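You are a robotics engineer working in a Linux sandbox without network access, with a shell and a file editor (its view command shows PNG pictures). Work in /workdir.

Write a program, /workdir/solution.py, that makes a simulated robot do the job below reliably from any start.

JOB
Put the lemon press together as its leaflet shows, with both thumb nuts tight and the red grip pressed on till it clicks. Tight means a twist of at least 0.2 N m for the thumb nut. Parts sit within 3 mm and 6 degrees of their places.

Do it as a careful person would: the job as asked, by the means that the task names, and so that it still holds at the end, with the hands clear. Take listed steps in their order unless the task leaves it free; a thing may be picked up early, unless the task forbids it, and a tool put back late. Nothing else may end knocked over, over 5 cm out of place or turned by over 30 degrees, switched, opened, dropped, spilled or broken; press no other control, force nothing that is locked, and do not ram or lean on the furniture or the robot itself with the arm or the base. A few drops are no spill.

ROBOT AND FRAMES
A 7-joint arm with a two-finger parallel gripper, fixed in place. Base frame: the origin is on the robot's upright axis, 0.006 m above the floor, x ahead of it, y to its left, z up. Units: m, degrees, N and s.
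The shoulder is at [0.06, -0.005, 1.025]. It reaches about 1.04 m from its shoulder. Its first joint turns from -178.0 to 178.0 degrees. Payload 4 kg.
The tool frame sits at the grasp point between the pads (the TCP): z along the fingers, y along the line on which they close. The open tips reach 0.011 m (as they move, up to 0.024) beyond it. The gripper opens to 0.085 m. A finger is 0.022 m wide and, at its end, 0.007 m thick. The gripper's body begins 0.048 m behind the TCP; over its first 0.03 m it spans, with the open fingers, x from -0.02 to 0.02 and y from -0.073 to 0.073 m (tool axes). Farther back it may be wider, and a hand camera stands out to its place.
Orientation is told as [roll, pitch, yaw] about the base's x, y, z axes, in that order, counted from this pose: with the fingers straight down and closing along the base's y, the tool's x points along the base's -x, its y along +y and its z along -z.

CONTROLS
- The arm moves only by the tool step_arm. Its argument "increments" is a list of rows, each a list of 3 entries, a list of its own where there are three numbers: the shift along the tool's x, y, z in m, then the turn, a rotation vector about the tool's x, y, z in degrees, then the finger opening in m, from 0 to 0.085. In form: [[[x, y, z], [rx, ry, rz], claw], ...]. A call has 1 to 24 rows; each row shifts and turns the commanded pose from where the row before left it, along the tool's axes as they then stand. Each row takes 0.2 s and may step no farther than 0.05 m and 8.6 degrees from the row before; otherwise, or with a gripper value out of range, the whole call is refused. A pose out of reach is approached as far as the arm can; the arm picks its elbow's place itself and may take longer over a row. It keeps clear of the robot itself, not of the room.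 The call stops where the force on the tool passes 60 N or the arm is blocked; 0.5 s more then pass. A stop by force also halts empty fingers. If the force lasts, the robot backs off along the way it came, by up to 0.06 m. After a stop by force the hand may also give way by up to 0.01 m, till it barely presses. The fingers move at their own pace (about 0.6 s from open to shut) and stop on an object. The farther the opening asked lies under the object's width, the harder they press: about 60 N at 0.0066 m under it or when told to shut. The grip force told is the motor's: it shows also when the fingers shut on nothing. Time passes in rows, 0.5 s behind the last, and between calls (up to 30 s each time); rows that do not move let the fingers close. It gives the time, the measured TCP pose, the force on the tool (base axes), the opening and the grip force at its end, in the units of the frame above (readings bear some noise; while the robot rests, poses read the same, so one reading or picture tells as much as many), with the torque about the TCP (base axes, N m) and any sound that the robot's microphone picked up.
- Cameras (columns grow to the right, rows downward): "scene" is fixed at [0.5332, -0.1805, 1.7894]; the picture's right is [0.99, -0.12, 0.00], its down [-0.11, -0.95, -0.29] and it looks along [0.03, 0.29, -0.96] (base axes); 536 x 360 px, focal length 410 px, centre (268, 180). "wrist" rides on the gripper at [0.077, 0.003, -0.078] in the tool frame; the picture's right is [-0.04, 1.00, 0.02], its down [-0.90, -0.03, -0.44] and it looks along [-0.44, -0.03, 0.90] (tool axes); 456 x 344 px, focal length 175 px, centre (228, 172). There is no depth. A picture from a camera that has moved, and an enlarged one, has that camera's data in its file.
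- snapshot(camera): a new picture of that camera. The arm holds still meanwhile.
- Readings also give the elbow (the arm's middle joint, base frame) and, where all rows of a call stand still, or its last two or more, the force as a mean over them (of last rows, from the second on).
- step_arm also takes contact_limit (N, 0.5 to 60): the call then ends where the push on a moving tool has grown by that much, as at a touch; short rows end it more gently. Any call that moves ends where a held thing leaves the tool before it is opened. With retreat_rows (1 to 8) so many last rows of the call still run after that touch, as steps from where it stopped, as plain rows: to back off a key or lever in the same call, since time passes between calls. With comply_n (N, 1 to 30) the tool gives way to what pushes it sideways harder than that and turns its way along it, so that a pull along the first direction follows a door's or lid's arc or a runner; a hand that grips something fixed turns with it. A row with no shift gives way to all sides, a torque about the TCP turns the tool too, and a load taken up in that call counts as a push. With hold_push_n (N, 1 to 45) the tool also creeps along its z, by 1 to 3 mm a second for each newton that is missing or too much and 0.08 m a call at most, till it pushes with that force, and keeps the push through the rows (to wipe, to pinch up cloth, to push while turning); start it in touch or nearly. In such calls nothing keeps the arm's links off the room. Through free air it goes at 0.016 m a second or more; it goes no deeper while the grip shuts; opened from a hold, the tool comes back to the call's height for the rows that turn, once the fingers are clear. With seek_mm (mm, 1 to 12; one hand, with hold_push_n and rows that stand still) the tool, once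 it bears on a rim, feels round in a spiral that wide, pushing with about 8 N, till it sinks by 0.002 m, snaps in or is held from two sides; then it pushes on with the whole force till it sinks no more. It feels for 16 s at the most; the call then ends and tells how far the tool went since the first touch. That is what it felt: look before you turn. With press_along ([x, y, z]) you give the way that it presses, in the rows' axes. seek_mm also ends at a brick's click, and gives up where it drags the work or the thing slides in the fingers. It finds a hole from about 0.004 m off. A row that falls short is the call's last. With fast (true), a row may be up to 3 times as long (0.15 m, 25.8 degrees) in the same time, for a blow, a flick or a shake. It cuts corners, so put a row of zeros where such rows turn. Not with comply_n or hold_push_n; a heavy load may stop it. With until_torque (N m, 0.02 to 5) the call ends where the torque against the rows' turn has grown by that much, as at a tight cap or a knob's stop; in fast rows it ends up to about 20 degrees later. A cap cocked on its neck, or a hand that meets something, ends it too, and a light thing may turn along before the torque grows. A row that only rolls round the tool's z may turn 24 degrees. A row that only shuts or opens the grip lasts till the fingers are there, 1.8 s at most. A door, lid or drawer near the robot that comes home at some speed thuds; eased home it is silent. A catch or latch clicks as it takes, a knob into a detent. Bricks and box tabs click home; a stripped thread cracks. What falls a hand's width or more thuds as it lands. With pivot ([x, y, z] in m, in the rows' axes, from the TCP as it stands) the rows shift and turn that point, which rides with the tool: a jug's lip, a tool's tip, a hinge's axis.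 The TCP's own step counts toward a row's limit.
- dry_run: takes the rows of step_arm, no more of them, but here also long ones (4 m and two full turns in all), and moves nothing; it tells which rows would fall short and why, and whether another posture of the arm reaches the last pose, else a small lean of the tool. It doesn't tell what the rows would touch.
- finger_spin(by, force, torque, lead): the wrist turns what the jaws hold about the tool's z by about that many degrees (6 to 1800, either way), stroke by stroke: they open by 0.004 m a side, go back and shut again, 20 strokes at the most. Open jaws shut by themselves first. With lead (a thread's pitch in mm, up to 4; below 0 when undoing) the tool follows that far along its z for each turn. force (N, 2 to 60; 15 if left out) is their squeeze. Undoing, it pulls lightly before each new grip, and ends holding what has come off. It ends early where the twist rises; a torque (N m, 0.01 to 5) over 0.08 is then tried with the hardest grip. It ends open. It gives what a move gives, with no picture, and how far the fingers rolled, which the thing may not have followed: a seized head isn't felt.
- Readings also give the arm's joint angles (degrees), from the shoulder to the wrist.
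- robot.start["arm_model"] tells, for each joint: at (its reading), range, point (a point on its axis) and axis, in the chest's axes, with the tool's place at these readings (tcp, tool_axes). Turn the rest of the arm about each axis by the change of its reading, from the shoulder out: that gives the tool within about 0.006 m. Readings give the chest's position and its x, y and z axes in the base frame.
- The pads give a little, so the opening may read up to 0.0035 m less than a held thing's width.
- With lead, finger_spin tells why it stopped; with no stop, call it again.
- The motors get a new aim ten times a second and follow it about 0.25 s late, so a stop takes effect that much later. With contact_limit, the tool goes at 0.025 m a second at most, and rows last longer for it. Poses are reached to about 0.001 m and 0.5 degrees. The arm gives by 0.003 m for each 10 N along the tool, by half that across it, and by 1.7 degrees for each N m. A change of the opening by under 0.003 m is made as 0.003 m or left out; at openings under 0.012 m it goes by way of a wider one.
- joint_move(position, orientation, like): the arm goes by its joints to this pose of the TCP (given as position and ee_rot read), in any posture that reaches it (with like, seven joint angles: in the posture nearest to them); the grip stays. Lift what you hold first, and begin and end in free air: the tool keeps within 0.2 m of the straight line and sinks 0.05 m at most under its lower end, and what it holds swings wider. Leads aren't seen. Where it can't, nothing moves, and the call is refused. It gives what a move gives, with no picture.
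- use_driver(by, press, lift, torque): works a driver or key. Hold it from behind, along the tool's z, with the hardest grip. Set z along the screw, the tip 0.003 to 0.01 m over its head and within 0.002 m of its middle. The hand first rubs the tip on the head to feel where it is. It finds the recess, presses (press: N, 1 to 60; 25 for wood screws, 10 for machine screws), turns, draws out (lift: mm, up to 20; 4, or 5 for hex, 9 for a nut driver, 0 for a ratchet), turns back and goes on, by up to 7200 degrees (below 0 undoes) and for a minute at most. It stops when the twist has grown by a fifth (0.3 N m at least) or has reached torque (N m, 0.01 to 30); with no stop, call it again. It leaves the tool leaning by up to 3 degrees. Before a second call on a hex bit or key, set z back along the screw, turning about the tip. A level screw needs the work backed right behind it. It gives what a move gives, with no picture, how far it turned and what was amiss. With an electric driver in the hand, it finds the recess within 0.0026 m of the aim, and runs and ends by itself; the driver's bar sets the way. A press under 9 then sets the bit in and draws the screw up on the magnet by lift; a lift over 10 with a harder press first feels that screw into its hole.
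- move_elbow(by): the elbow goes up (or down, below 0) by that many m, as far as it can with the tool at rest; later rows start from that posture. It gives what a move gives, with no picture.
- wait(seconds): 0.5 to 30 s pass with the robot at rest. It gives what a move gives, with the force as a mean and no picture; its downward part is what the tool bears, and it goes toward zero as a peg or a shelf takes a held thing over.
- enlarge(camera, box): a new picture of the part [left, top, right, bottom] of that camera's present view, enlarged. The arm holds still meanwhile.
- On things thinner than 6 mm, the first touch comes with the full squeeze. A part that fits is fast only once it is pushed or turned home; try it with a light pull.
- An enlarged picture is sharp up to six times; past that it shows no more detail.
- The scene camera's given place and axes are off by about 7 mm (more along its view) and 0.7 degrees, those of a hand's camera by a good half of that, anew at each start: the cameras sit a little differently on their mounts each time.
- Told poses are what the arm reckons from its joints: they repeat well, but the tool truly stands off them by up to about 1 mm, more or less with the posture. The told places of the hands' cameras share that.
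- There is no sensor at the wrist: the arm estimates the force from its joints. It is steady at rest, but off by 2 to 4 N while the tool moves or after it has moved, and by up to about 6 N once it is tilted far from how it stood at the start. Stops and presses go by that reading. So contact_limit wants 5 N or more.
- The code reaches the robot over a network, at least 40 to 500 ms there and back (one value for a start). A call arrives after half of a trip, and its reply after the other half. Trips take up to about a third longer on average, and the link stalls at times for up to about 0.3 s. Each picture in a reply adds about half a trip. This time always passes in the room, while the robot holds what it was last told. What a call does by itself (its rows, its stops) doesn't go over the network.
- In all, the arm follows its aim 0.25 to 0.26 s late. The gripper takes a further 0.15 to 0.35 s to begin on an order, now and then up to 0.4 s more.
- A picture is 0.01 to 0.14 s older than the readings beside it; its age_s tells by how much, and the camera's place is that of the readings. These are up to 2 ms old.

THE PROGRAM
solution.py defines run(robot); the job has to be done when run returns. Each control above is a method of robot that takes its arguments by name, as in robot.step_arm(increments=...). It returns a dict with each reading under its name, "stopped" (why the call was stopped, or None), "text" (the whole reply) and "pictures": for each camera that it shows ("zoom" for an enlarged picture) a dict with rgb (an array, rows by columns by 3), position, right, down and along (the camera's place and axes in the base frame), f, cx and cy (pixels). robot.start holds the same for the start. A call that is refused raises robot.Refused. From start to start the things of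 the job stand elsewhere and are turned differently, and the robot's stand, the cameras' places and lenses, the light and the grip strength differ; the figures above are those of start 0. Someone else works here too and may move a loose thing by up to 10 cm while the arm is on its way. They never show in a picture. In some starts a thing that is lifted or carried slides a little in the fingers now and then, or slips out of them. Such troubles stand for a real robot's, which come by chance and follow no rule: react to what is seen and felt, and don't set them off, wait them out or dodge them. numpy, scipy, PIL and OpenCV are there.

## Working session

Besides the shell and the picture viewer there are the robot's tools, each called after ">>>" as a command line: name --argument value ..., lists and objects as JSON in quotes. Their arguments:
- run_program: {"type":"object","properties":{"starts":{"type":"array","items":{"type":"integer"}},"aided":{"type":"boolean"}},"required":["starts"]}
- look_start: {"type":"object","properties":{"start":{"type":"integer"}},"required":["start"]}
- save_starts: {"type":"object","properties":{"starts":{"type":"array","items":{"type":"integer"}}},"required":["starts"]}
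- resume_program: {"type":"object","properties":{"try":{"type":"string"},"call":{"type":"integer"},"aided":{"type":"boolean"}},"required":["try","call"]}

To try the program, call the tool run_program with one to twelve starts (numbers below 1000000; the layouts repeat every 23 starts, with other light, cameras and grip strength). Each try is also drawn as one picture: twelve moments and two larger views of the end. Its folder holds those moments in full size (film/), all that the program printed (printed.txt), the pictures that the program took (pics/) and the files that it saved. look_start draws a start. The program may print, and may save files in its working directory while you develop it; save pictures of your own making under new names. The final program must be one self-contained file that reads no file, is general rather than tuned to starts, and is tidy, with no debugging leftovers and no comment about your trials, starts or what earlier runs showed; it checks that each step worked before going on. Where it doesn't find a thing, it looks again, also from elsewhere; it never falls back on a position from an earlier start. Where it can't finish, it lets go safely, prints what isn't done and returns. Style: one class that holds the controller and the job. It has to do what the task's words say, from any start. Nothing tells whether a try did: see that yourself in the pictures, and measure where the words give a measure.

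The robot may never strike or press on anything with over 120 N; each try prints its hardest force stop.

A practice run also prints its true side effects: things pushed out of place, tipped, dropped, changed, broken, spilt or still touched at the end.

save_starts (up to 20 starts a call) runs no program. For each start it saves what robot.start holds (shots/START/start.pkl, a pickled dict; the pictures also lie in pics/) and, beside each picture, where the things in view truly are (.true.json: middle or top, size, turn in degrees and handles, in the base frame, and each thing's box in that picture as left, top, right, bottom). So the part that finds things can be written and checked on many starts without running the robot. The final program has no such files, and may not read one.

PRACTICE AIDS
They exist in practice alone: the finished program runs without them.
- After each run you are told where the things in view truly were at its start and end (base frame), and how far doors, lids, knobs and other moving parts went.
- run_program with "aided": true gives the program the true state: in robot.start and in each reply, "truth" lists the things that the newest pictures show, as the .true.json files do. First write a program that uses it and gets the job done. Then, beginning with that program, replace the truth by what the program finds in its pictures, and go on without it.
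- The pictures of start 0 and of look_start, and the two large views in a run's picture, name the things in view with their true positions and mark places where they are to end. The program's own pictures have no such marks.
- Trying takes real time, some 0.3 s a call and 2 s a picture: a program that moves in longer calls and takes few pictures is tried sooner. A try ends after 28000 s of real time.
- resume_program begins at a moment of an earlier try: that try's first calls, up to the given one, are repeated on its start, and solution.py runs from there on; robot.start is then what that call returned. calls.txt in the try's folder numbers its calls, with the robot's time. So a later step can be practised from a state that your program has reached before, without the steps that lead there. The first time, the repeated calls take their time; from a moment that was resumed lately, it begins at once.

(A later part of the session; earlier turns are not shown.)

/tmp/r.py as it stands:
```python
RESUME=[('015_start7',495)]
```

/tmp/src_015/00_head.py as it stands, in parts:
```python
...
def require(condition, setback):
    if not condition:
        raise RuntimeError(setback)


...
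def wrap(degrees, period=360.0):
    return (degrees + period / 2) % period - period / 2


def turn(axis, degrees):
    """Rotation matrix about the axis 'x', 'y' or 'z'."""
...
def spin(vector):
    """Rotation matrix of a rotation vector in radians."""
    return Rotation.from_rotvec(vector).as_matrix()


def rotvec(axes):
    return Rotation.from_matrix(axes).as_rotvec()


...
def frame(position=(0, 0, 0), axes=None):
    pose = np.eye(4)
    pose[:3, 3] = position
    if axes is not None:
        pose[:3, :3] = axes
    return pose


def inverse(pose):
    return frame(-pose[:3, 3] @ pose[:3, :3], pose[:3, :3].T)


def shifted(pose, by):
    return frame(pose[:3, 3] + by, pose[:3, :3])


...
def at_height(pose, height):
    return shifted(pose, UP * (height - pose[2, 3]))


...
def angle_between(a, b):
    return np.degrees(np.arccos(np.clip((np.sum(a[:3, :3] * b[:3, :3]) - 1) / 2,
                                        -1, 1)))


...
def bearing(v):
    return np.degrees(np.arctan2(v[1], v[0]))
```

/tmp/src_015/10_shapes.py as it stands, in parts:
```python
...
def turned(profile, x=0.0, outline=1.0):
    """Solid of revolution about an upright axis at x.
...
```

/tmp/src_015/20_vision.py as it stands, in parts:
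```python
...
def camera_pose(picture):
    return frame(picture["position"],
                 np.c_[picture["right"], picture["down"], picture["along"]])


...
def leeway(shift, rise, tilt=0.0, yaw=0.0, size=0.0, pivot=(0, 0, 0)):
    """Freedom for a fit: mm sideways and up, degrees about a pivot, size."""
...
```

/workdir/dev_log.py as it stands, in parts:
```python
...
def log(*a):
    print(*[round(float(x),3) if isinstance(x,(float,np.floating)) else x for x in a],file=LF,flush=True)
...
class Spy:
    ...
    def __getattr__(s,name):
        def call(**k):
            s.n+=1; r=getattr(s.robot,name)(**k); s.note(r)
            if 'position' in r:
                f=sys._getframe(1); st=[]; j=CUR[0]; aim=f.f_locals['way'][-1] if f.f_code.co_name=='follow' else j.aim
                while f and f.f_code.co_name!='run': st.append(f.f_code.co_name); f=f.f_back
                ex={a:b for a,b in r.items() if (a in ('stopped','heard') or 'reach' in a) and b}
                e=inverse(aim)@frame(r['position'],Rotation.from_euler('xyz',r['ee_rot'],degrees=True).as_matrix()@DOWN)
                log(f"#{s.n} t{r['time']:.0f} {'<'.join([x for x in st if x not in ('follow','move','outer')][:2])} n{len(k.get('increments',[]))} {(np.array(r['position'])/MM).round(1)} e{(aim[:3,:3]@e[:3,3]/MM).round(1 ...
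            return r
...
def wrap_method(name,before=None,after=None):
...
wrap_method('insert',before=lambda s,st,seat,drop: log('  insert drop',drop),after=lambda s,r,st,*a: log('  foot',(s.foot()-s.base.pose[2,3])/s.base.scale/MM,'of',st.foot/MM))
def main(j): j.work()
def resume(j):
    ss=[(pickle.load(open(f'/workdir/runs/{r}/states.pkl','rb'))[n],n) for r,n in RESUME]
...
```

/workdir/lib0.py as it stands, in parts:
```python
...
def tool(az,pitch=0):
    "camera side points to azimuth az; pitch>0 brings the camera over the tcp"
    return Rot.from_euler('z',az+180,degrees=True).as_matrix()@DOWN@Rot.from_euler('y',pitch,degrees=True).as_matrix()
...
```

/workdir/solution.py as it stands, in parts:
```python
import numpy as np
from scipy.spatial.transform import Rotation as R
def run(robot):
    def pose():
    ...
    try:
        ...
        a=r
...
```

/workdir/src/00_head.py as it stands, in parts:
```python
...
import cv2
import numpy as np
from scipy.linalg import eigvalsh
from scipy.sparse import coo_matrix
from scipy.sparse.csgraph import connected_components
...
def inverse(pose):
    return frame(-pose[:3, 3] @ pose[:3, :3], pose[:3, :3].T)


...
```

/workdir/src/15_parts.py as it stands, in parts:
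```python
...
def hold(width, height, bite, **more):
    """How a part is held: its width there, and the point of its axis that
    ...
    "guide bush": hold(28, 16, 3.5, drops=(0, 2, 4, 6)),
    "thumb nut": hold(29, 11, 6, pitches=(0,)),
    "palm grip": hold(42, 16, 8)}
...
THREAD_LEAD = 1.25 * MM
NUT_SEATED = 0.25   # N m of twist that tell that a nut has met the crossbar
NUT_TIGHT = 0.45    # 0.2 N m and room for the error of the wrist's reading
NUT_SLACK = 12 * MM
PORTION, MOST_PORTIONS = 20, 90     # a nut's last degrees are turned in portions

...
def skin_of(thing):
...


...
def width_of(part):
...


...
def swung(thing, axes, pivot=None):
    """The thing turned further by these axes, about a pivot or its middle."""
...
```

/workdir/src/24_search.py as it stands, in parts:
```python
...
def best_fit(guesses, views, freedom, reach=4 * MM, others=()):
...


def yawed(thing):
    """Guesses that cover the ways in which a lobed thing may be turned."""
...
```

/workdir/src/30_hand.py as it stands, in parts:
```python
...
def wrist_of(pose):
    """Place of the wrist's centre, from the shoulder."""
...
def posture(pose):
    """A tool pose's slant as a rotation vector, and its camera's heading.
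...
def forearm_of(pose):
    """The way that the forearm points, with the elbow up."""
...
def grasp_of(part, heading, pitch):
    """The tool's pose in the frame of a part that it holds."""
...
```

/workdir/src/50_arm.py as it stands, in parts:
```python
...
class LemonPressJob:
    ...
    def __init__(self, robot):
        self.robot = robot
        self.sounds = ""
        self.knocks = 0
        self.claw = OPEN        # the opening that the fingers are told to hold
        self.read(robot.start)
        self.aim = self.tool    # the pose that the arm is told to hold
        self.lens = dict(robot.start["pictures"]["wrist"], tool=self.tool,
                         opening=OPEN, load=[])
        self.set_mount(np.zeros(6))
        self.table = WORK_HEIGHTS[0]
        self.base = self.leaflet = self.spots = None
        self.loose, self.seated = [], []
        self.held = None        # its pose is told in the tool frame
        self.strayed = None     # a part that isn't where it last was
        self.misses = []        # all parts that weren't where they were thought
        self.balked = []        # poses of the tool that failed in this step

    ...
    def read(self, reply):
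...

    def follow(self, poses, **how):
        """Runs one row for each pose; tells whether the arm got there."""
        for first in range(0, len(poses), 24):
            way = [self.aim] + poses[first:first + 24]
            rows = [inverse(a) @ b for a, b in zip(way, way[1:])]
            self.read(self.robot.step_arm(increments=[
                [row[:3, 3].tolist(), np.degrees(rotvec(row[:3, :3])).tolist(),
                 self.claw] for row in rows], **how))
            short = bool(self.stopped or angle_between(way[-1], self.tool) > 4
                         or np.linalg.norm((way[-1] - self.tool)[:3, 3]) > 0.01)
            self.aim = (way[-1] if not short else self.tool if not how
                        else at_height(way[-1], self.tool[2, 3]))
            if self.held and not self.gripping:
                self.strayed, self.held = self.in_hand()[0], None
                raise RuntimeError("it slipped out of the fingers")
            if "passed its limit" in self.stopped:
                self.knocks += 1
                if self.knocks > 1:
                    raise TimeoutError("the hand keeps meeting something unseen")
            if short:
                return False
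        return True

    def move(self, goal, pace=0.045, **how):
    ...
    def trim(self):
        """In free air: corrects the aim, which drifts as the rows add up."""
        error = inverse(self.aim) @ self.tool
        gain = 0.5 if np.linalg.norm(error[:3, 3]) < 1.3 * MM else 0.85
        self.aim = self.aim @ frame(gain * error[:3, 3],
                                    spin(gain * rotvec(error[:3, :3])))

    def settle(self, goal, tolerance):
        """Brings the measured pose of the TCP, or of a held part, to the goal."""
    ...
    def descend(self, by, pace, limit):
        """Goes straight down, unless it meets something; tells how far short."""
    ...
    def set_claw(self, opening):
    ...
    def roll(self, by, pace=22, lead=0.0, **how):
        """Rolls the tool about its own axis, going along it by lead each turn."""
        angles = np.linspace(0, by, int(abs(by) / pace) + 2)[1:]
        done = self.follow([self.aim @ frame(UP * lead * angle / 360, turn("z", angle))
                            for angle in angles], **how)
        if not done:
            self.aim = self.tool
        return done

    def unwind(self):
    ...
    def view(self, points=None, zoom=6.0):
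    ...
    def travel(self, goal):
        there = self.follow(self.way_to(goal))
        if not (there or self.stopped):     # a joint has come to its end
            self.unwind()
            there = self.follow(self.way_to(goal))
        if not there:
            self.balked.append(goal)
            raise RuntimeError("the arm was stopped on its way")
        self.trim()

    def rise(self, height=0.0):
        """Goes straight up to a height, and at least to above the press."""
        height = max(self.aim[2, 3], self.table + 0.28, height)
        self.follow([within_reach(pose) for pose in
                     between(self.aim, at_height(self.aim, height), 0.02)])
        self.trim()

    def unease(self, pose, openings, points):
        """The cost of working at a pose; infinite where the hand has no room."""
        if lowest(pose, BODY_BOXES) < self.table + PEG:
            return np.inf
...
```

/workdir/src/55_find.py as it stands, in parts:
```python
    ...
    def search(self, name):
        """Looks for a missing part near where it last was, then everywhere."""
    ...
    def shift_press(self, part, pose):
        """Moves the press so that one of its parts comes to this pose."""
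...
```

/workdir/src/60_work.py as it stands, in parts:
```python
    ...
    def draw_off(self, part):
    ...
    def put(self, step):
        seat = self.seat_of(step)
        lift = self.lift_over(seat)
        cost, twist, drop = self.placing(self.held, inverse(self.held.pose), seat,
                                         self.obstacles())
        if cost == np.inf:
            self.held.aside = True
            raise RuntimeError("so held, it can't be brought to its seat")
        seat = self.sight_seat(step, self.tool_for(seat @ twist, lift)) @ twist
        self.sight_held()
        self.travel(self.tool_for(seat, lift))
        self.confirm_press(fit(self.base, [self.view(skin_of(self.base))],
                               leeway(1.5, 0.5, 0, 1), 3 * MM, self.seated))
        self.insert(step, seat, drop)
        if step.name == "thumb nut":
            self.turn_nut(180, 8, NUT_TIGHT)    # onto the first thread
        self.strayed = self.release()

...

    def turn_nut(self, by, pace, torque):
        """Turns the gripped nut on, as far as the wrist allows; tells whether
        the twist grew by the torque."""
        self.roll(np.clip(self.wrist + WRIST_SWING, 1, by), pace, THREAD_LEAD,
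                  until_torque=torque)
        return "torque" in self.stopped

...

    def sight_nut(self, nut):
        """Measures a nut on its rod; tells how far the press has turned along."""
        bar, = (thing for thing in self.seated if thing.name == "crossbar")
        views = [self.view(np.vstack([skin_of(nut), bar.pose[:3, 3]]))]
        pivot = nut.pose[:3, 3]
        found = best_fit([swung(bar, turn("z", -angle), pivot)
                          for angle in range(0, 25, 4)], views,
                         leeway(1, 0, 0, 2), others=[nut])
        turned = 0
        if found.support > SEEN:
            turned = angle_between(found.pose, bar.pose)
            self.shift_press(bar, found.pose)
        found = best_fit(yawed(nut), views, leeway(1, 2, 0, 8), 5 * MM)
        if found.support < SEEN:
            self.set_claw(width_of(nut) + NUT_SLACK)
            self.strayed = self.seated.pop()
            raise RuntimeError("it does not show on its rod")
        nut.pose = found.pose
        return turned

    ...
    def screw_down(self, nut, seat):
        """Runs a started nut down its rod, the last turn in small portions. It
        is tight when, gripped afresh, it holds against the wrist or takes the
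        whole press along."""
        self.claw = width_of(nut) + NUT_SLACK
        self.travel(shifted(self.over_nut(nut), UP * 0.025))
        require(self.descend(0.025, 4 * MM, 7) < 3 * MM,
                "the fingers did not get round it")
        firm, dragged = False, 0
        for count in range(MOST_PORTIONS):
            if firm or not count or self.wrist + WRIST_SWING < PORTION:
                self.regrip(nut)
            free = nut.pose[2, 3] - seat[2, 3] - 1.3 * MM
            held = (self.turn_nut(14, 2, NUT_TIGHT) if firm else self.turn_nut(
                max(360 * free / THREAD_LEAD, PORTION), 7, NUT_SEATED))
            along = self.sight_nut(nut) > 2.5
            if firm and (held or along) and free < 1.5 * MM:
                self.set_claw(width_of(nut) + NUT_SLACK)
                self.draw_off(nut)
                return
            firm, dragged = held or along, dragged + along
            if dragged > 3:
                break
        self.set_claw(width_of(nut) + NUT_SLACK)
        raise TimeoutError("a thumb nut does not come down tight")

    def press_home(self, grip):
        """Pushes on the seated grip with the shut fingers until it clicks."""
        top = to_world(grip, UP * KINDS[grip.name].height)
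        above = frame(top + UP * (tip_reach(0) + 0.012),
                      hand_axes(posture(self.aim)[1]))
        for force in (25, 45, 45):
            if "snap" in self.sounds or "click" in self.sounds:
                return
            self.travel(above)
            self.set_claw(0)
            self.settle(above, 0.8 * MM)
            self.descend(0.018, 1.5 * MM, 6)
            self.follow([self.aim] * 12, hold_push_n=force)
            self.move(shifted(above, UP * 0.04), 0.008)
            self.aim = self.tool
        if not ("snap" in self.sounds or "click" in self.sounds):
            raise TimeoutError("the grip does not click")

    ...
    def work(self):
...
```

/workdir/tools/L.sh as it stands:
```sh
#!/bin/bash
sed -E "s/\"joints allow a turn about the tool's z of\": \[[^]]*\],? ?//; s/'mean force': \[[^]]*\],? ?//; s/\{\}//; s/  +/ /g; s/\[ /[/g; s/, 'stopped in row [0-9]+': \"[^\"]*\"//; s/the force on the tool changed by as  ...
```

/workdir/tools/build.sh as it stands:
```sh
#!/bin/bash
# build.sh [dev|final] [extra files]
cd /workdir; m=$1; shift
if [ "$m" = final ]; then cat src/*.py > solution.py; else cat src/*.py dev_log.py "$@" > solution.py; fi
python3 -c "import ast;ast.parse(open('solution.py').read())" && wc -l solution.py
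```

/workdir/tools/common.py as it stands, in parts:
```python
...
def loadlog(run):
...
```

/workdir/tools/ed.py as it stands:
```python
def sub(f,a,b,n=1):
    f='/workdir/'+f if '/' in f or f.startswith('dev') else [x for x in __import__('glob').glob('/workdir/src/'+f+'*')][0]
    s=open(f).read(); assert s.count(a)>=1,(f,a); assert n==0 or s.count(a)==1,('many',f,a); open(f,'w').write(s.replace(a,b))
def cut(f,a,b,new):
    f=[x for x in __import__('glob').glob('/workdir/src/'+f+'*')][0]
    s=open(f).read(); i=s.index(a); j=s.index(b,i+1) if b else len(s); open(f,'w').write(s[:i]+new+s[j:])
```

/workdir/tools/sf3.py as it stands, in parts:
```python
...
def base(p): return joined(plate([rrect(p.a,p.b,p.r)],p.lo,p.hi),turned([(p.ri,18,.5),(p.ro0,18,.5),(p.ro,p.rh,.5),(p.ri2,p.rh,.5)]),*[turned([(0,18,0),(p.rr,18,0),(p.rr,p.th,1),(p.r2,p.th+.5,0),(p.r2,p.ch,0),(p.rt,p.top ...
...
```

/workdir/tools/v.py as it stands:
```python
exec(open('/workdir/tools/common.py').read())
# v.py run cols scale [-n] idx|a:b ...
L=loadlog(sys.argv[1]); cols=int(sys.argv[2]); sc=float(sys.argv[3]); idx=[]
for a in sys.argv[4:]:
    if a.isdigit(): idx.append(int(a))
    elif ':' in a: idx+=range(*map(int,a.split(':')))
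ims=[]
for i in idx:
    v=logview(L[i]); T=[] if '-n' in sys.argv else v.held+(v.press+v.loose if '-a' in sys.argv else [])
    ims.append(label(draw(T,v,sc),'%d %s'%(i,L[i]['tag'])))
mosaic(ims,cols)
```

```bash
cd /workdir && cat > /tmp/e.py <<'EOF'
exec(open('/workdir/tools/ed.py').read())
cut('50','    def follow(self, poses','            if self.held and not self.gripping','''    def row_to(self, pose):
        """The row from the aim to a pose, as finely as the arm takes it."""
        row = inverse(self.aim) @ pose
        shift, angles = row[:3, 3].round(4), np.degrees(rotvec(row[:3, :3])).round(2)
        self.aim = self.aim @ frame(shift, spin(np.radians(angles)))
        return [shift.tolist(), angles.tolist(), self.claw]

    def follow(self, poses, **how):
        """Runs one row for each pose; tells whether the arm got there."""
        for first in range(0, len(poses), 24):
            rows = [self.row_to(pose) for pose in poses[first:first + 24]]
            self.read(self.robot.step_arm(increments=rows, **how))
            short = (self.stopped or angle_between(self.aim, self.tool) > 4
                     or np.linalg.norm((self.aim - self.tool)[:3, 3]) > 0.01)
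            if short:
                self.aim = (at_height(self.aim, self.tool[2, 3])
                            if "contact_limit" in how else self.tool)
''')
sub('50','''        done = self.follow([self.aim @ frame(UP * lead * angle / 360, turn("z", angle))
                            for angle in angles], **how)
        if not done:
            self.aim = self.tool
        return done
''','''        self.follow([self.aim @ frame(UP * lead * angle / 360, turn("z", angle))
                     for angle in angles], **how)
''')
sub('50','"""In free air: corrects the aim, which drifts as the rows add up."""','"""In free air: takes what the tool stands off its aim into account."""')
sub('00','return frame(-pose[:3, 3] @ pose[:3, :3], pose[:3, :3].T)','return np.linalg.inv(pose)')
sub('60','max(360 * free / THREAD_LEAD, PORTION), 7, NUT_SEATED','np.clip(360 * free / THREAD_LEAD, PORTION, 180), 7.6, NUT_SEATED')
sub('dev_log.py',"aim=f.f_locals['way'][-1] if f.f_code.co_name=='follow' else j.aim","aim=j.aim")
EOF
python3 /tmp/e.py; python3 - <<'EOF'
import timeit,numpy as np
exec(open('/workdir/tools/common.py').read())
P=frame([1,2,3],turn('z',20))
print(timeit.timeit(lambda:np.linalg.inv(P),number=10000),timeit.timeit(lambda:frame(-P[:3, 3] @ P[:3, :3], P[:3, :3].T),number=10000))
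L=loadlog('020_7'); p=L[3]; A=camera_pose(p)[:3,:3]; print(abs(A@A.T-np.eye(3)).max())
EOF
sed -i 's/\binverse(/inv(/g' src/*.py dev_log.py tools/*.py; python3 - <<'EOF'
exec(open('/workdir/tools/ed.py').read())
sub('00','''def inv(pose):
    return np.linalg.inv(pose)


''','')
sub('00','import numpy as np\n','import numpy as np\nfrom numpy.linalg import inv\n')
EOF
tools/build.sh dev /tmp/r.py
```

```text
0.03089736299807555 0.033160562998091336
0.00019948999999996886
2137 solution.py
```

>>> resume_program --try "015_start7" --call 512 --aided true

```text
start 7: the program ran to its end; ended at 1325 s after 445 calls; force stops 0; side effects: none; picture: runs/022_start7/film.png
truly, at the start (base frame, m): lemon press base middle [0.487, -0.158, 0.833], turned -48.0 degrees; steel beaker middle [0.419, -0.466, 0.781], turned -26.0 degrees; short sleeve middle [0.469, 0.018, 0.784], turned 90.0 degrees; short sleeve middle [0.294, 0.027, 0.773], turned -32.0 degrees; ring bridge middle [0.406, 0.087, 0.767], turned -162.0 degrees; pip strainer middle [0.379, -0.568, 0.768], turned 12.0 degrees; reamer cone middle [0.558, -0.498, 0.775], turned 159.0 degrees; domed plunger middle [0.646, -0.557, 0.813], turned 16.0 degrees; long sleeve middle [0.387, 0.001, 0.794], turned 145.0 degrees; long sleeve middle [0.532, -0.006, 0.794], turned -52.0 degrees; crossbar middle [0.403, 0.164, 0.768], turned -178.0 degrees; guide bush middle [0.649, -0.456, 0.767], turned 146.0 degrees; thumb nut middle [0.598, 0.064, 0.763], turned 131.0 degrees; thumb nut middle [0.595, 0.127, 0.763], turned -177.0 degrees; palm grip middle [0.452, -0.565, 0.771], turned -10.0 degrees; peg board middle [0.462, 0.079, 0.758], turned -88.0 degrees
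truly, at the end (base frame, m): lemon press base middle [0.515, -0.147, 0.833], turned -87.0 degrees; short sleeve middle [0.519, -0.21, 0.789], turned 60.0 degrees; ring bridge middle [0.515, -0.146, 0.821], turned 93.0 degrees; pip strainer middle [0.515, -0.146, 0.83], turned -17.0 degrees; domed plunger middle [0.514, -0.147, 0.883], turned -15.0 degrees; long sleeve middle [0.512, -0.084, 0.862], turned 88.0 degrees; long sleeve middle [0.519, -0.21, 0.862], turned -95.0 degrees; crossbar middle [0.515, -0.147, 0.905], turned 93.0 degrees; guide bush middle [0.515, -0.147, 0.909], turned 140.0 degrees; thumb nut middle [0.511, -0.084, 0.917], turned -96.0 degrees; thumb nut middle [0.519, -0.209, 0.917], turned 57.0 degrees; palm grip middle [0.514, -0.147, 0.943], turned 23.0 degrees; peg board middle [0.462, 0.079, 0.758], turned -88.0 degrees
thumb nut: the press was not in its place
The lemon press is assembled.
```

```bash
cd /workdir
cat > tools/N.sh <<'EOF'
#!/bin/bash
# N.sh runs/X : compact nut log
bash /workdir/tools/L.sh $1 | python3 -c "
import sys,re
out=''
for l in sys.stdin:
    if l.startswith(('=====','!!!!!')) and 'nut' in l: out+='\n'+l.strip()+'\n'
    elif 'turn_nut' in l:
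        m=re.search(r'#(\d+) .* n(\d+) .* o([\d.]+) .*T (\S+) w (\S+)(.*)',l); out+=' | #%s n%s o%s T%s w%s %s'%(*m.groups()[:5],re.sub(r'.*row (\d+): the (\w+).*',r'STOP\1\2',m[6].strip()))
    elif 'sight_nut' in l:
        if 'crossbar' in l: out+=' b%s/%s'%(re.search(r'r=\[\S+ \S+ (\S+) ?\]',l)[1],re.search(r'sup 0(\S+)',l)[1])
    elif 'nutz' in l: out+=' z'+l.split()[1]
print(out)"
EOF
bash tools/N.sh runs/022_start7
```

```text
===== thumb nut cpu 0

!!!!! thumb nut RuntimeError('the press was not in its place')
 | #530 n11 o25.5 T0.23 w-114.5  b4.3/.60 | #545 n22 o25.5 T0.02 w-104.4  b4.4/.63 | #547 n3 o25.5 T0.0 w-122.8  b3.7/.45 b3.7/.40 | #555 n24 o27.2 T0.18 w-73.3  b4.2/.51 | #557 n7 o27.2 T0.11 w-117.8  b4.7/.50 b3.6/.49 | #566 n24 o27.5 T0.15 w-67.2  b4.1/.45 | #568 n8 o27.5 T0.07 w-117.5  b4.3/.47 b3.6/.52 | #576 n24 o25.5 T0.01 w-66.3  b4.3/.46 | #578 n8 o25.5 T0.02 w-117.3  b4.3/.54 b3.5/.51 | #586 n24 o27.2 T0.06 w-66.5  b4.1/.43 | #588 n8 o27.2 T0.17 w-117.1  b4.3/.56 b3.6/.51 | #596 n24 o27.5 T0.09 w-66.9  b4./.45 | #598 n8 o27.5 T0.25 w-116.5  b4.3/.53 b3.6/.50 | #606 n24 o25.5 T-0.01 w-66.3  b4.1/.47 | #608 n8 o25.5 T0.1 w-117.5  b4.4/.58 b3.6/.50 | #616 n3 o27.2 T0.16 w79.5  b4.5/.43 | #618 n3 o27.2 T0.15 w60.9  b3.7/.54 | #620 n3 o27.2 T0.15 w41.9  b4./.61 | #622 n3 o27.2 T0.07 w23.6  b4./.59 | #624 n3 o27.2 T0.06 w4.9  b4.1/.73 | #626 n3 o27.2 T0.02 w-12.9  b4./.73 | #628 n3 o27.2 T0.15 w-31.0  b4.1/.77 | #630 n6 o27.2 T0.07 w-69.2  b3.8/.48 | #632 n3 o27.2 T0.09 w-86.8  b4.1/.64 | #634 n3 o27.2 T0.1 w-104.3  b4./.50 | #636 n3 o27.2 T0.13 w-122.0  b4.1/.58 b3.6/.50 | #644 n3 o27.5 T0.08 w76.3  b4.4/.46 | #646 n3 o27.5 T0.08 w57.3  b3.8/.52 | #648 n3 o27.5 T0.13 w38.4  b4./.61 | #650 n3 o27.5 T0.15 w19.5  b4.1/.62 | #652 n3 o27.5 T0.1 w1.3  b4./.75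 | #654 n3 o27.5 T0.03 w-17.1  b4./.69 | #656 n3 o27.5 T-0.03 w-35.3  b4.2/.72 | #658 n3 o27.5 T0.07 w-52.3  b3.9/.47 | #660 n3 o27.5 T0.27 w-70.2  b4.1/.47 | #662 n3 o27.5 T0.08 w-88.0  b3.9/.65 | #664 n3 o27.5 T0.01 w-105.2  b4.4/.51 b3.7/.54 | #672 n3 o27.5 T0.2 w37.7  b4./.60 | #674 n3 o27.5 T0.27 w19.3  b4./.61 | #676 n3 o27.5 T-0.14 w16.6 STOP2torque b4.2/.59 b3.9/.52 | #684 n8 o25.8 T0.34 w59.6  b3.7/.52 | #686 n3 o25.8 T0.45 w40.8  b-2.9/.48 b4.6/.56 | #694 n8 o25.5 T0.28 w85.3  b3.1/.49 | #696 n3 o25.5 T0.31 w65.9  b-14.3/.54 b4./.47 | #704 n8 o25.5 T0.05 w60.0 STOP5torque b-1.5/.44
===== thumb nut cpu 7
 | #736 n3 o27.5 T0.12 w-121.2  b3.6/.65 | #751 n24 o25.8 T0.11 w-69.5  b3.5/.48 | #753 n8 o25.8 T0.11 w-117.0  b4./.44 b3.8/.67 | #761 n24 o27.2 T0.05 w-66.2  b3.8/.54 | #763 n8 o27.2 T0.08 w-115.6  b4.2/.45 b3.8/.66 | #771 n24 o27.5 T0.12 w-64.8  b3.9/.55 | #773 n8 o27.5 T0.03 w-115.3  b4.2/.47 b3.8/.70 | #781 n24 o25.5 T0.12 w-66.4  b3.9/.52 | #783 n8 o25.5 T0.09 w-115.6  b4.3/.46 b3.7/.70 | #791 n24 o27.2 T0.11 w-65.1  b3.9/.54 | #793 n8 o27.2 T0.04 w-115.3  b4.2/.47 b3.8/.73 | #801 n24 o27.5 T0.07 w-64.3  b3.8/.55 | #803 n8 o27.5 T0.03 w-115.3  b4.2/.47 b3.8/.70 | #812 n24 o25.5 T0.12 w-64.6  b4./.55 | #814 n8 o25.5 T0.16 w-116.0  b4.3/.47 b3.8/.76 | #822 n7 o27.2 T0.08 w52.1  b4.1/.51 | #824 n3 o27.2 T0.1 w33.7  b3.8/.61 | #826 n6 o27.2 T0.1 w-1.1  b3.8/.73 | #828 n3 o27.2 T0.07 w-19.0  b4.1/.63 | #830 n3 o27.2 T0.08 w-36.4  b4./.59 | #832 n3 o27.2 T0.02 w-53.8  b3.7/.61 | #834 n3 o27.2 T0.12 w-70.5  b4.1/.52 | #836 n3 o27.2 T0.12 w-87.5  b4.2/.43 | #838 n3 o27.2 T0.16 w-104.6  b3.8/.54 | #840 n3 o27.2 T0.12 w-121.6  b4.1/.44 b4.2/.66 | #848 n3 o27.5 T0.13 w71.0  b3.8/.60 | #850 n3 o27.5 T0.05 w52.3  b4.1/.50 | #852 n3 o27.5 T0.03 w34.2  b3.7/.55 | #854 n3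 o27.5 T0.05 w15.9  b4.2/.73 | #856 n3 o27.5 T0.05 w-1.8  b4./.75 | #858 n3 o27.5 T-0.01 w-19.2  b4./.63 | #860 n3 o27.5 T0.14 w-36.7  b4./.55 | #862 n3 o27.5 T0.08 w-53.8  b4./.63 | #864 n3 o27.5 T0.1 w-70.7  b4./.55 | #866 n3 o27.5 T0.1 w-87.5  b4.2/.41 | #868 n3 o27.5 T0.04 w-104.4  b3.9/.53 | #870 n3 o27.5 T0.13 w-120.4  b3.9/.46 b4./.67 | #878 n3 o25.5 T-0.1 w73.7 STOP3torque b4.2/.57 b3.9/.46 | #886 n8 o25.5 T0.29 w61.8  b0.4/.45
```

```bash
cd /workdir && ls runs/015_start0 runs/022_start7; grep -il "side effect" -r runs/*/*.txt | head; cat runs/015_start0/printed.txt | head; python3 - <<'EOF'
exec(open('/workdir/tools/common.py').read())
L=loadlog('022_7'); print(L[-1]['truth']['thumb nut'],L[-1]['truth']['lemon press base'])
EOF
```

```text
runs/015_start0:
calls.txt
film
film.png
log.pkl
log.txt
pics
printed.txt
solution.py
states.pkl

runs/022_start7:
calls.txt
film
film.png
log.pkl
log.txt
pics
printed.txt
solution.py
states.pkl
steel beaker: it is not where it was seen
thumb nut: it does not show on its rod
thumb nut: it does not show on its rod
thumb nut: it does not sit right
thumb nut: it is stuck
thumb nut: it does not show on its rod
thumb nut: it does not show in its seat
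thumb nut: the press was not in its place
thumb nut: it does not go into its seat
thumb nut: it does not go into its seat
[{'name': 'thumb nut', 'centre': [0.511, -0.084, 0.917], 'size': [0.028, 0.028, 0.015], 'yaw': -96.0, 'tilt': 0, 'foot_top_z': [0.909, 0.924]}, {'name': 'thumb nut', 'centre': [0.519, -0.209, 0.917], 'size': [0.028, 0.028, 0.015], 'yaw': 57.0, 'tilt': 0, 'foot_top_z': [0.909, 0.924]}] [{'name': 'lemon press base', 'centre': [0.515, -0.147, 0.833], 'size': [0.166, 0.096, 0.176], 'yaw': -87.0, 'tilt': 0, 'foot_top_z': [0.745, 0.921]}]
```

```bash
cd /workdir
cat > /tmp/e.py <<'EOF'
exec(open('/workdir/tools/ed.py').read())
cut('60','    def turn_nut(self','    def press_home(','''    def turn_nut(self, by, pace, twist):
        """Turns the gripped nut on, as far as the wrist allows; tells whether
        it resists by that twist more than it did while it ran free."""
        self.roll(np.clip(self.wrist + WRIST_SWING, 1, by), pace, THREAD_LEAD,
                  until_torque=twist + 0.08)
        self.twists.append(self.reply["torque"][2])
        return ("torque" in self.stopped
                or self.twists[-1] > np.median(self.twists[:20]) + twist)

    def over_nut(self, nut):
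        return frame(nut.pose[:3, 3]) @ grasp_of(nut, posture(self.aim)[1], 0)

    def sight_nut(self, nut):
        """Measures a nut on its rod, and the press, which it may have turned."""
        bar, = (thing for thing in self.seated if thing.name == "crossbar")
        views = [self.view(np.vstack([skin_of(nut), bar.pose[:3, 3]]))]
        found = best_fit([swung(bar, turn("z", -angle), nut.pose[:3, 3])
                          for angle in range(0, 17, 4)], views,
                         leeway(1, 0, 0, 2), others=[nut])
        if found.support > SEEN:
            self.shift_press(bar, found.pose)
        found = best_fit(yawed(nut), views, leeway(1, 2, 0, 8), 5 * MM)
        if found.support > SEEN:
            nut.pose = found.pose
        elif not self.gripping:
            self.strayed = self.seated.pop()
            raise RuntimeError("it does not show on its rod")

    def regrip(self, nut):
        """Takes a nut by two of its flats, with the wrist rolled back."""
        self.set_claw(width_of(nut) + NUT_SLACK)
        room = WRIST_SWING - self.wrist
        askew = (posture(self.aim)[1] + room - bearing(nut.pose[:, 0])) % 60
        self.roll(askew - room)
        self.sight_nut(nut)
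        self.settle(self.over_nut(nut), 0.7 * MM)
        self.set_claw(width_of(nut) - HOLDS[nut.name].squeeze)

    def tighten(self, nut):
        """Bears down on a nut, so that the base stands firmer, and turns it by
        degrees. It is tight if it twice resists enough or takes the press along."""
        if self.wrist + WRIST_SWING < 70:
            self.regrip(nut)
        self.move(shifted(self.aim, -UP * 8 * MM), 2 * MM)
        stand, signs = self.base.pose, 0
        for _ in range(12):
            signs += self.turn_nut(5, 2, NUT_TIGHT)
            self.sight_nut(nut)
            signs += 2 * (angle_between(stand, self.base.pose) > 2.5)
            if signs >= 2:
                break
        self.move(at_height(self.aim, self.tool[2, 3]), 2 * MM)
        self.set_claw(width_of(nut) + NUT_SLACK)
        return signs >= 2

    def screw_down(self, nut, seat):
        """Runs a started nut down its rod, the last turn in small portions, and
        tightens it."""
        self.claw = width_of(nut) + NUT_SLACK
        self.travel(shifted(self.over_nut(nut), UP * 0.025))
        require(self.descend(0.025, 4 * MM, 7) < 3 * MM,
                "the fingers did not get round it")
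        for _ in range(MOST_PORTIONS):
            if not self.gripping or self.wrist + WRIST_SWING < PORTION:
                self.regrip(nut)
            stand, gap = self.base.pose, nut.pose[2, 3] - seat[2, 3]
            by = np.clip(360 * (gap - 1.3 * MM) / THREAD_LEAD, PORTION, 180)
            resists = self.turn_nut(by, 7.6, NUT_SEATED)
            self.sight_nut(nut)
            if (resists and gap < 3 * MM or angle_between(stand, self.base.pose) > 2
                    ) and self.tighten(nut):
                break
        else:
            self.set_claw(width_of(nut) + NUT_SLACK)
            raise TimeoutError("a thumb nut does not come tight")
        self.draw_off(nut)
        if gap > 3 * MM:
            raise TimeoutError("a thumb nut jams on its rod")

''')
sub('60','''            self.turn_nut(180, 8, NUT_TIGHT)    # onto the first thread
''','''            self.twists = []
            self.turn_nut(180, 7.6, NUT_TIGHT)      # onto the first thread
''')
sub('50','''        self.knocks = 0
''','''        self.knocks = 0
        self.twists = []        # the wrist's readings while a nut is turned
''')
sub('15','NUT_SEATED = 0.25 ','NUT_SEATED = 0.17 ')
sub('15','PORTION, MOST_PORTIONS = 20, 90 ','PORTION, MOST_PORTIONS = 12, 120')
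sub('15','hold(29, 11, 6, pitches=(0,))','hold(29, 11, 6, pitches=(0,), squeeze=9 * MM)')
sub('dev_log.py','def main(j): j.work()\n','''wrap_method('sight_nut',after=lambda s,r,nut: log('  nutz %.1f'%((nut.pose[2,3]-s.base.pose[2,3]-.178*s.base.scale)/MM)))
def main(j): j.work()
''')
EOF
python3 /tmp/e.py; sed -i "s/out+=' b%s\/%s'%(re.search(r'r=\\\\\[\\\\S+ \\\\S+ (\\\\S+) ?\\\\\]',l)\[1\],re.search(r'sup 0(\\\\S+)',l)\[1\])/out+=' b%.1f'%(float(re.search(r'r=\\\\[\\\\S+ \\\\S+ (\\\\S+) ?\\\\]',l)[1])-4)/; s/' | #%s n%s o%s T%s w%s %s'%(\*m.groups()\[:5\]/' |n%s o%s T%s%s'%(*m.groups()[1:4]/" tools/N.sh; bash tools/N.sh runs/022_start7 | cut -c1-200; tools/build.sh dev /tmp/r.py
```

```text
===== thumb nut cpu 0

!!!!! thumb nut RuntimeError('the press was not in its place')
 |n11 o25.5 T0.23 b0.3 |n22 o25.5 T0.02 b0.4 |n3 o25.5 T0.0 b-0.3 b-0.3 |n24 o27.2 T0.18 b0.2 |n7 o27.2 T0.11 b0.7 b-0.4 |n24 o27.5 T0.15 b0.1 |n8 o27.5 T0.07 b0.3 b-0.4 |n24 o25.5 T0.01 b0.3 |n8 o25.
===== thumb nut cpu 7
 |n3 o27.5 T0.12 b-0.4 |n24 o25.8 T0.11 b-0.5 |n8 o25.8 T0.11 b0.0 b-0.2 |n24 o27.2 T0.05 b-0.2 |n8 o27.2 T0.08 b0.2 b-0.2 |n24 o27.5 T0.12 b-0.1 |n8 o27.5 T0.03 b0.2 b-0.2 |n24 o25.5 T0.12 b-0.1 |n8 
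2154 solution.py
```

>>> resume_program --try "015_start7" --call 512 --aided true

```text
start 7: the program ran to its end; ended at 1325 s after 497 calls; force stops 0; side effects: none; picture: runs/023_start7/film.png
truly, at the start (base frame, m): lemon press base middle [0.487, -0.158, 0.833], turned -48.0 degrees; steel beaker middle [0.419, -0.466, 0.781], turned -26.0 degrees; short sleeve middle [0.469, 0.018, 0.784], turned 90.0 degrees; short sleeve middle [0.294, 0.027, 0.773], turned -32.0 degrees; ring bridge middle [0.406, 0.087, 0.767], turned -162.0 degrees; pip strainer middle [0.379, -0.568, 0.768], turned 12.0 degrees; reamer cone middle [0.558, -0.498, 0.775], turned 159.0 degrees; domed plunger middle [0.646, -0.557, 0.813], turned 16.0 degrees; long sleeve middle [0.387, 0.001, 0.794], turned 145.0 degrees; long sleeve middle [0.532, -0.006, 0.794], turned -52.0 degrees; crossbar middle [0.403, 0.164, 0.768], turned -178.0 degrees; guide bush middle [0.649, -0.456, 0.767], turned 146.0 degrees; thumb nut middle [0.598, 0.064, 0.763], turned 131.0 degrees; thumb nut middle [0.595, 0.127, 0.763], turned -177.0 degrees; palm grip middle [0.452, -0.565, 0.771], turned -10.0 degrees; peg board middle [0.462, 0.079, 0.758], turned -88.0 degrees
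truly, at the end (base frame, m): lemon press base middle [0.49, -0.157, 0.833], turned -59.0 degrees; ring bridge middle [0.49, -0.157, 0.821], turned 121.0 degrees; pip strainer middle [0.49, -0.157, 0.83], turned 12.0 degrees; domed plunger middle [0.491, -0.158, 0.883], turned 14.0 degrees; long sleeve middle [0.458, -0.103, 0.862], turned 115.0 degrees; long sleeve middle [0.523, -0.211, 0.862], turned -67.0 degrees; crossbar middle [0.49, -0.157, 0.905], turned 121.0 degrees; guide bush middle [0.49, -0.158, 0.909], turned 167.0 degrees; thumb nut middle [0.458, -0.103, 0.917], turned 76.0 degrees; thumb nut middle [0.523, -0.211, 0.917], turned 76.0 degrees; palm grip middle [0.491, -0.158, 0.943], turned -70.0 degrees
The lemon press is assembled.
```

```bash
cd /workdir; bash tools/N.sh runs/023_start7 | sed 's/ o25.5//g'; bash tools/L.sh runs/023_start7 | grep -A14 "tighten<" | grep "^#" | cut -c1-140 | head -24
```

```text
===== thumb nut cpu 0
 |n13 T0.04 b0.3 z6.4 |n24 T0.1 b0.1 z6.2 |n6 T0.13 b0.2 z6.4 b-0.2 z5.8 |n22 o25.8 T0.12 b0.5 z5.4 |n3 T0.13 b0.1 z5.6 b-0.5 z5.2 |n24 o27.5 T0.08STOP16torque b0.2 z5.1 |n17 o27.5 T0.06 b0.3 z4.8 |n2 o27.5 T0.09 b0.0 z5.0 b-0.7 z4.5 |n24 o26.5 T0.09 b0.3 z4.0 |n8 o25.8 T0.08 b0.3 z4.1 b-0.4 z3.6 |n24 o25.8 T0.16 b0.0 z3.4 |n8 T0.12 b0.3 z3.4 b-0.1 z2.9 |n23 T0.12 b0.2 z2.5 |n3 T0.11 b-0.1 z2.8 b-0.3 z2.5 |n24 o27.5 T0.0 b0.2 z2.1 |n9 o27.5 T0.07 b0.2 z2.1 b-0.3 z1.6 |n11 o26.5 T0.16 b0.2 z1.5 |n9 o25.8 T0.12 b0.3 z1.4 |n3 o25.8 T0.1 b-0.2 z1.4 |n6 o25.8 T0.04 b-0.1 z1.2 |n2 o25.8 T0.16 b0.0 z1.3 |n2 o25.8 T0.08 b0.1 z1.4 |n3 o25.8 T0.03 b0.0 z1.5 b-0.6 z0.6 |n2 o26.9 T0.06 b0.8 z0.9 |n2 o26.9 T0.11 b-0.2 z0.6 |n2 o26.9 T0.0 b-0.1 z0.7 |n2 o26.9 T0.08 b0.1 z0.7 |n2 o26.5 T0.06 b0.0 z0.6 |n2 o26.5 T0.05 b0.0 z0.6 |n2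 o26.5 T0.03 b0.1 z0.6 |n2 o25.8 T-0.06 b0.0 z0.6 |n2 o25.8 T0.06 b-0.1 z0.6 |n2 o25.8 T0.08 b0.0 z0.7 |n2 T0.0 b0.2 z0.8 |n2 T0.04 b0.1 z0.8 |n2 T0.05 b0.1 z0.7 |n2 T0.09 b-0.4 z0.9 |n2 T0.1 b-0.2 z0.7 |n2 T0.03 b-0.1 z0.7 |n2 T0.23 b0.0 z0.7 |n2 T0.15 b0.2 z0.7 |n2 T0.03 b0.3 z0.9 b-0.3 z-0.2 |n2 o26.5 T0.08 b0.0 z-0.2 |n2 o26.5 T0.06 b0.0 z0.0 |n2 o25.8 T0.06 b0.1 z0.0 |n2 o25.8 T0.12 b-0.1 z0.1 |n2 o25.8 T0.03 b0.0 z0.1 |n2 o25.8 T-0.04 b0.0 z0.2 |n2 o25.8 T-0.04 b0.0 z0.2 |n2 T0.15STOP2torque b0.0 z0.2 |n3 T0.31 b0.1 z0.3 |n3 T0.17 b0.0 z0.2 |n3 T0.12 b0.0 z0.2 |n3 T0.35 b0.0 z0.3 |n3 T0.38 b-0.1 z0.5 |n3 T0.44 b-0.1 z0.4 |n3 T0.44 b-0.1 z0.2 |n3 T0.57 b-0.1 z0.1 |n3 T0.48 b-0.2 z0.3 |n3 T0.42 b-0.1 z0.4 |n3 T0.54 b0.1 z0.3 |n3 o25.8 T0.63 b-4.0 z0.4
===== thumb nut cpu 6
 |n6 o25.8 T0.03 b-0.6 z6.6 |n24 o25.8 T0.06 b-0.3 z5.9 |n8 T0.04 b0.1 z5.8 b-0.1 z5.9 |n22 T-0.09 b-0.1 z5.2 |n4 T0.23STOP3torque b0.0 z5.2 |n3 T0.02 b0.3 z5.3 b-0.2 z5.2 |n24 o27.5 T0.15 b0.0 z4.5 |n8 o27.5 T0.13 b0.1 z4.7 b0.2 z4.4 |n21 o27.5 T0.04 b-0.3 z4.0 |n4 o27.5 T0.05 b0.0 z3.9 b0.1 z3.8 |n24 o25.8 T0.13 b-0.2 z3.0 |n8 T0.07 b0.1 z3.1 b0.1 z3.2 |n24 T0.09 b-0.5 z2.5 |n8 T0.18 b0.3 z2.3 b0.1 z2.5 |n22 T0.17 b0.0 z1.6 |n4 T0.16 b-0.3 z1.6 b0.3 z1.6 |n11 o26.9 T0.18 b-0.1 z1.5 |n7 o26.9 T0.19 b0.1 z1.2 |n2 o26.5 T0.15 b-0.1 z1.0 |n2 o26.5 T0.09 b-0.1 z1.1 |n2 o26.5 T0.14 b-0.1 z1.1 |n2 o25.8 T-0.02 b0.1 z1.2 b0.2 z0.9 |n2 o26.9 T0.05 b-0.2 z1.2 |n2 o26.9 T0.14 b-0.1 z1.2 |n2 o26.9 T0.07 b-0.1 z1.3 |n2 o26.9 T0.12 b0.1 z1.2 |n2 o26.9 T0.12 b0.0 z1.2 |n2 o26.9 T0.09 b0.0 z1.1 |n2 o26.5 T0.12 b0.1 z1.0 |n2 o26.5 T0.08 b0.0 z1.0 |n2 o26.5 T0.2 b0.1 z0.8 |n2 o25.8 T0.05 b-0.1 z0.9 |n2 o25.8 T0.12 b-0.1 z0.8 |n2 o25.8 T0.05 b0.0 z0.7 |n2 o25.8 T0.05 b0.0 z0.8 |n2 o25.8 T0.05 b0.0 z0.8 |n2 T0.11 b-0.1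 z0.6 |n2 T0.13 b0.0 z0.8 b-0.1 z0.6 |n2 o27.5 T-0.07 b-0.2 z0.8 |n2 o27.5 T0.04 b0.2 z0.9 |n2 o27.5 T0.17 b-0.1 z0.9 |n2 o27.5 T-0.01 b0.0 z0.9 |n2 o27.5 T0.13 b0.2 z0.8 |n2 o27.5 T0.15 b0.0 z0.7 |n2 o27.5 T0.09 b-0.1 z0.6 |n2 o27.5 T0.2 b-0.1 z0.5 |n2 o27.5 T0.02 b0.1 z0.5 |n2 o27.5 T0.08 b0.0 z0.4 |n2 o27.5 T0.03 b0.0 z0.3 |n2 o27.5 T0.13 b0.1 z0.2 |n2 o27.5 T0.09 b0.0 z0.4 |n2 o27.5 T0.06 b0.1 z0.1 |n2 o27.5 T0.09 b0.0 z0.2 |n2 o27.5 T0.1 b-0.3 z0.2 |n2 o27.5 T0.13 b-0.3 z-0.1 |n2 o27.5 T0.11 b0.0 z-0.0 |n2 o27.5 T0.0 b0.1 z0.0 |n2 o27.5 T0.11 b-0.1 z-0.1 |n2 o27.5 T0.07 b-0.2 z-0.0 b0.2 z-0.0 |n2 o26.9 T0.19 b-0.2 z-0.1 |n2 o26.9 T0.23 b-0.2 z-0.0 |n2 o26.9 T0.21 b0.0 z-0.0 |n2 o26.9 T0.27 b0.0 z-0.1 |n2 o26.9 T-0.1STOP2torque b-0.2 z0.0 |n3 o26.9 T0.46 b-0.1 z-0.1 |n3 o26.9 T0.52 b-0.6 z-0.1 |n3 o26.9 T0.6 b0.1 z-0.1 |n3 o26.9 T0.52 b-0.5 z-0.1 |n3 o26.9 T0.39 b-0.4 z-0.1 |n3 o26.9 T0.51 b-1.1 z-0.1
#671 t925 tighten<screw_down n5 [526.6 -208. 936.5] e[-0.2 -0.1 7.9] 0.1 F[-4 0 14] o25.5 g51 
#672 t926 roll<turn_nut n3 [526.6 -207.9 936.4] e[-0.2 -0. 7.8] 0.5 F[-6 0 17] o25.5 g52 T 0.31 w -40.9 
#674 t928 roll<turn_nut n3 [526.7 -207.9 936.3] e[-0.1 -0. 7.7] 0.6 F[-6 0 15] o25.5 g52 T 0.17 w -45.1 
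#676 t930 roll<turn_nut n3 [526.7 -207.8 936.3] e[-0.1 0.1 7.7] 0.6 F[-5 0 14] o25.5 g52 T 0.12 w -49.6 
#678 t932 roll<turn_nut n3 [526.8 -207.8 936.2] e[-0. 0.1 7.6] 0.8 F[-5 2 14] o25.5 g52 T 0.35 w -53.7 
#696 t947 tighten<screw_down n4 [527.1 -208.1 935.5] e[0.3 -0.2 -0. ] 0.6 F[-1 0 0] o25.8 g52 
#697 t948 set_claw<tighten n1 [527. -208.1 935.4] e[0.2 -0.2 -0.1] 0.2 F[-1 0 -1] o38.8 g0 
#698 t950 draw_off<screw_down n4 [526.9 -208.3 959.5] e[0.1 -0.4 -0. ] 0.2 F[0 -2 0] o38.8 g0 
#699 t953 travel<inspect n14 [637.2 72.1 861.4] e[-0.6 0.1 -0.6] 0.1 F[-1 0 2] o42.8 g0 [-18 59 -58 70 49 75 -116] 
#701 t955 travel<inspect n4 [559.4 56. 862.2] e[0. -0.2 0.2] 0.1 F[-1 0 1] o42.8 g0 [-26 52 -60 89 48 68 -123] 
#703 t957 travel<take n5 [597.9 64.8 803.9] e[-0. -0. -0.4] 0.3 F[-1 0 1] o42.8 g0 [-21 60 -56 83 52 65 -123] 
#705 t958 settle<take n1 [597.8 64.9 804.1] e[0.1 -0.2 -0.5] 0.2 F[-3 1 1] o42.8 g0 
#706 t960 descend<take n6 [597.9 64.7 784. ] e[0.2 -0.4 -0.3] 0.1 F[-3 1 2] o42.8 g0 
#708 t962 set_claw<take n1 [597.9 64.6 784.7] e[0.2 -0.5 0.4] 0.2 F[-3 1 2] o26.9 g55 
#926 t1235 tighten<screw_down n5 [456.7 -104.2 937.5] e[0. 0. 7.9] 0.4 F[-5 -1 18] o26.9 g45 
#927 t1237 roll<turn_nut n3 [456.7 -104. 937.4] e[0. 0.2 7.8] 0.8 F[-3 0 18] o26.9 g45 T 0.46 w 29.1 
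#929 t1239 roll<turn_nut n3 [457.3 -103.3 937.1] e[0.6 0.9 7.5] 1.0 F[-2 0 16] o26.9 g45 T 0.52 w 24.6 
#931 t1241 roll<turn_nut n3 [457.2 -103.3 937. ] e[0.5 0.9 7.4] 1.1 F[-3 1 16] o26.9 g46 T 0.6 w 20.2 
#933 t1242 roll<turn_nut n3 [457.5 -102.9 936.8] e[0.8 1.3 7.2] 0.9 F[-1 0 16] o26.9 g45 T 0.52 w 15.8 
#939 t1248 tighten<screw_down n4 [457.5 -103.2 936.3] e[0.8 1. -0.1] 0.7 F[2 3 0] o26.9 g46 
#940 t1249 set_claw<tighten n1 [456.7 -104.1 936.3] e[0. 0.1 -0.1] 0.2 F[-2 1 1] o38.8 g0 
#941 t1251 draw_off<screw_down n3 [456.3 -103.6 959. ] e[-0.4 0.7 -0.2] 0.2 F[-1 1 -1] o38.8 g0 
#942 t1255 travel<inspect n18 [425.9 -535.2 864.4] e[-0.1 0.3 -1.2] 0.1 F[-4 1 4] o54.7 g0 [-72 72 -76 52 77 94 67] 
#944 t1258 travel<inspect n4 [480.9 -590. 865.5] e[-0.2 0.2 -0.1] 0.2 F[0 2 1] o54.7 g0 [-54 78 -71 9 79 98 91] 
```

```bash
cd /workdir && python3 - <<'EOF'
exec(open('/workdir/tools/common.py').read())
L=loadlog('023_7'); rows=[]
for i,p in enumerate(L[:-1]):
    if 'sight_nut' in p['tag'] and 'sight_nut' in L[i+1]['tag']:
        tn=min(p['truth']['thumb nut'],key=lambda t:np.linalg.norm(t['centre']-p['tool'][:3,3]))
        est=L[i+1]['press'][-1][1]
        rows.append((i,p['opening']*1e3,wrap(bearing(p['tool'][:,0])-tn['yaw'],60),wrap(bearing(est[:,0])-tn['yaw'],60)))
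r=np.array(rows)
print('open est err',r[r[:,1]>30][:,3].round()); print('open head',r[r[:,1]>30][:,2].round()); print(r[r[:,1]>30][:,0])
print('closed est err',r[r[:,1]<30][:60,3].round())
for o in np.unique(r[:,1])[:-1]: print(o,np.unique(r[r[:,1]==o][:,2].round()))
EOF
python3 tools/v.py 023_7 3 1 -a 9 12 15 >/dev/null
```

```text
open est err [-30. -30.  30.  30.  30.  30. -30.  30.  30.  29.  29.  29.  30. -29.  30.  30.  29. -30. -30.  29.  30.]
open head [-30. -30.  29.  30.  30.  29. -30. -30. -30.  28.  30.  29.  29. -29. -28. -30.  27. -29. -29.  27.  28.]
[  9.  12.  15.  19.  22.  25.  28.  31.  39.  59.  95.  98. 102. 105. 108. 111. 114. 117. 124. 141. 163.]
closed est err [ 29. -29. -30.  30. -29. -28.  30. -29.  30.  28.  29. -29.  30. -30. -30. -30.  27.  29.  30.  28. -28.  30.  27. -28.  28. -27.  29. -28.  29. -28.  28. -28.  29.
  28.  28. -27.  29.  27.  28. -27.  28.  27. -28.  28. -28.  28.  27. -28.  27. -29. -29. -29. -29. -29. -28. -28. -29. -28. -28. -28.]
25.5 [-23.  21.  22.  23.  24.]
25.8 [-26. -25. -24.  24.  25.]
26.5 [-29. -28.  27.  28.  29.]
26.9 [-30. -29.  28.  29.  30.]
27.5 [-30. -29.  27.  28.  29.  30.]
38.4 [-30. -29. -28.  27.  28.  29.  30.]
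38.800000000000004 [-30. -29.  27.  29.  30.]
```

View /workdir/pics/m.png

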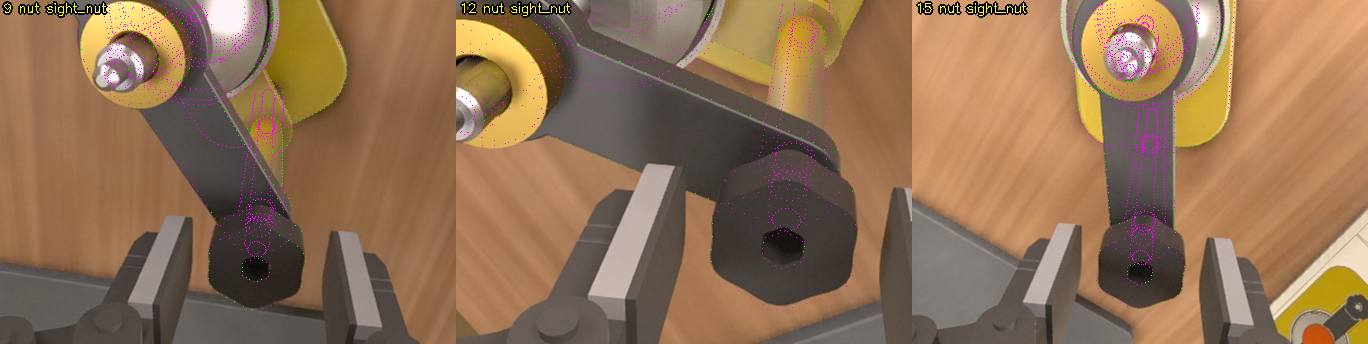

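```bash
cd /workdir
cat > /tmp/e.py <<'EOF'
exec(open('/workdir/tools/ed.py').read())
sub('50','''            raise RuntimeError("the arm was stopped on its way")
        self.trim()
''','''            raise RuntimeError("the arm was stopped on its way")
        self.raise_elbow()
        self.trim()

    def raise_elbow(self):
        """Undoes the elbow's sinking to one side in the course of long moves."""
        top = SHOULDER + wrist_of(self.aim) - FOREARM * forearm_of(self.aim)
        sunk = top[2] - self.reply["elbow"][2]
        if sunk > 0.07:
            with contextlib.suppress(self.robot.Refused):
                self.robot.move_elbow(by=round(sunk - 0.01, 3))
                self.follow([self.aim])
''')
sub('dev_log.py',"st[1] in ('travel','unwind')","st[1] in ('travel','unwind','raise_elbow')")
EOF
python3 /tmp/e.py; tools/build.sh dev
```

```text
2163 solution.py
```

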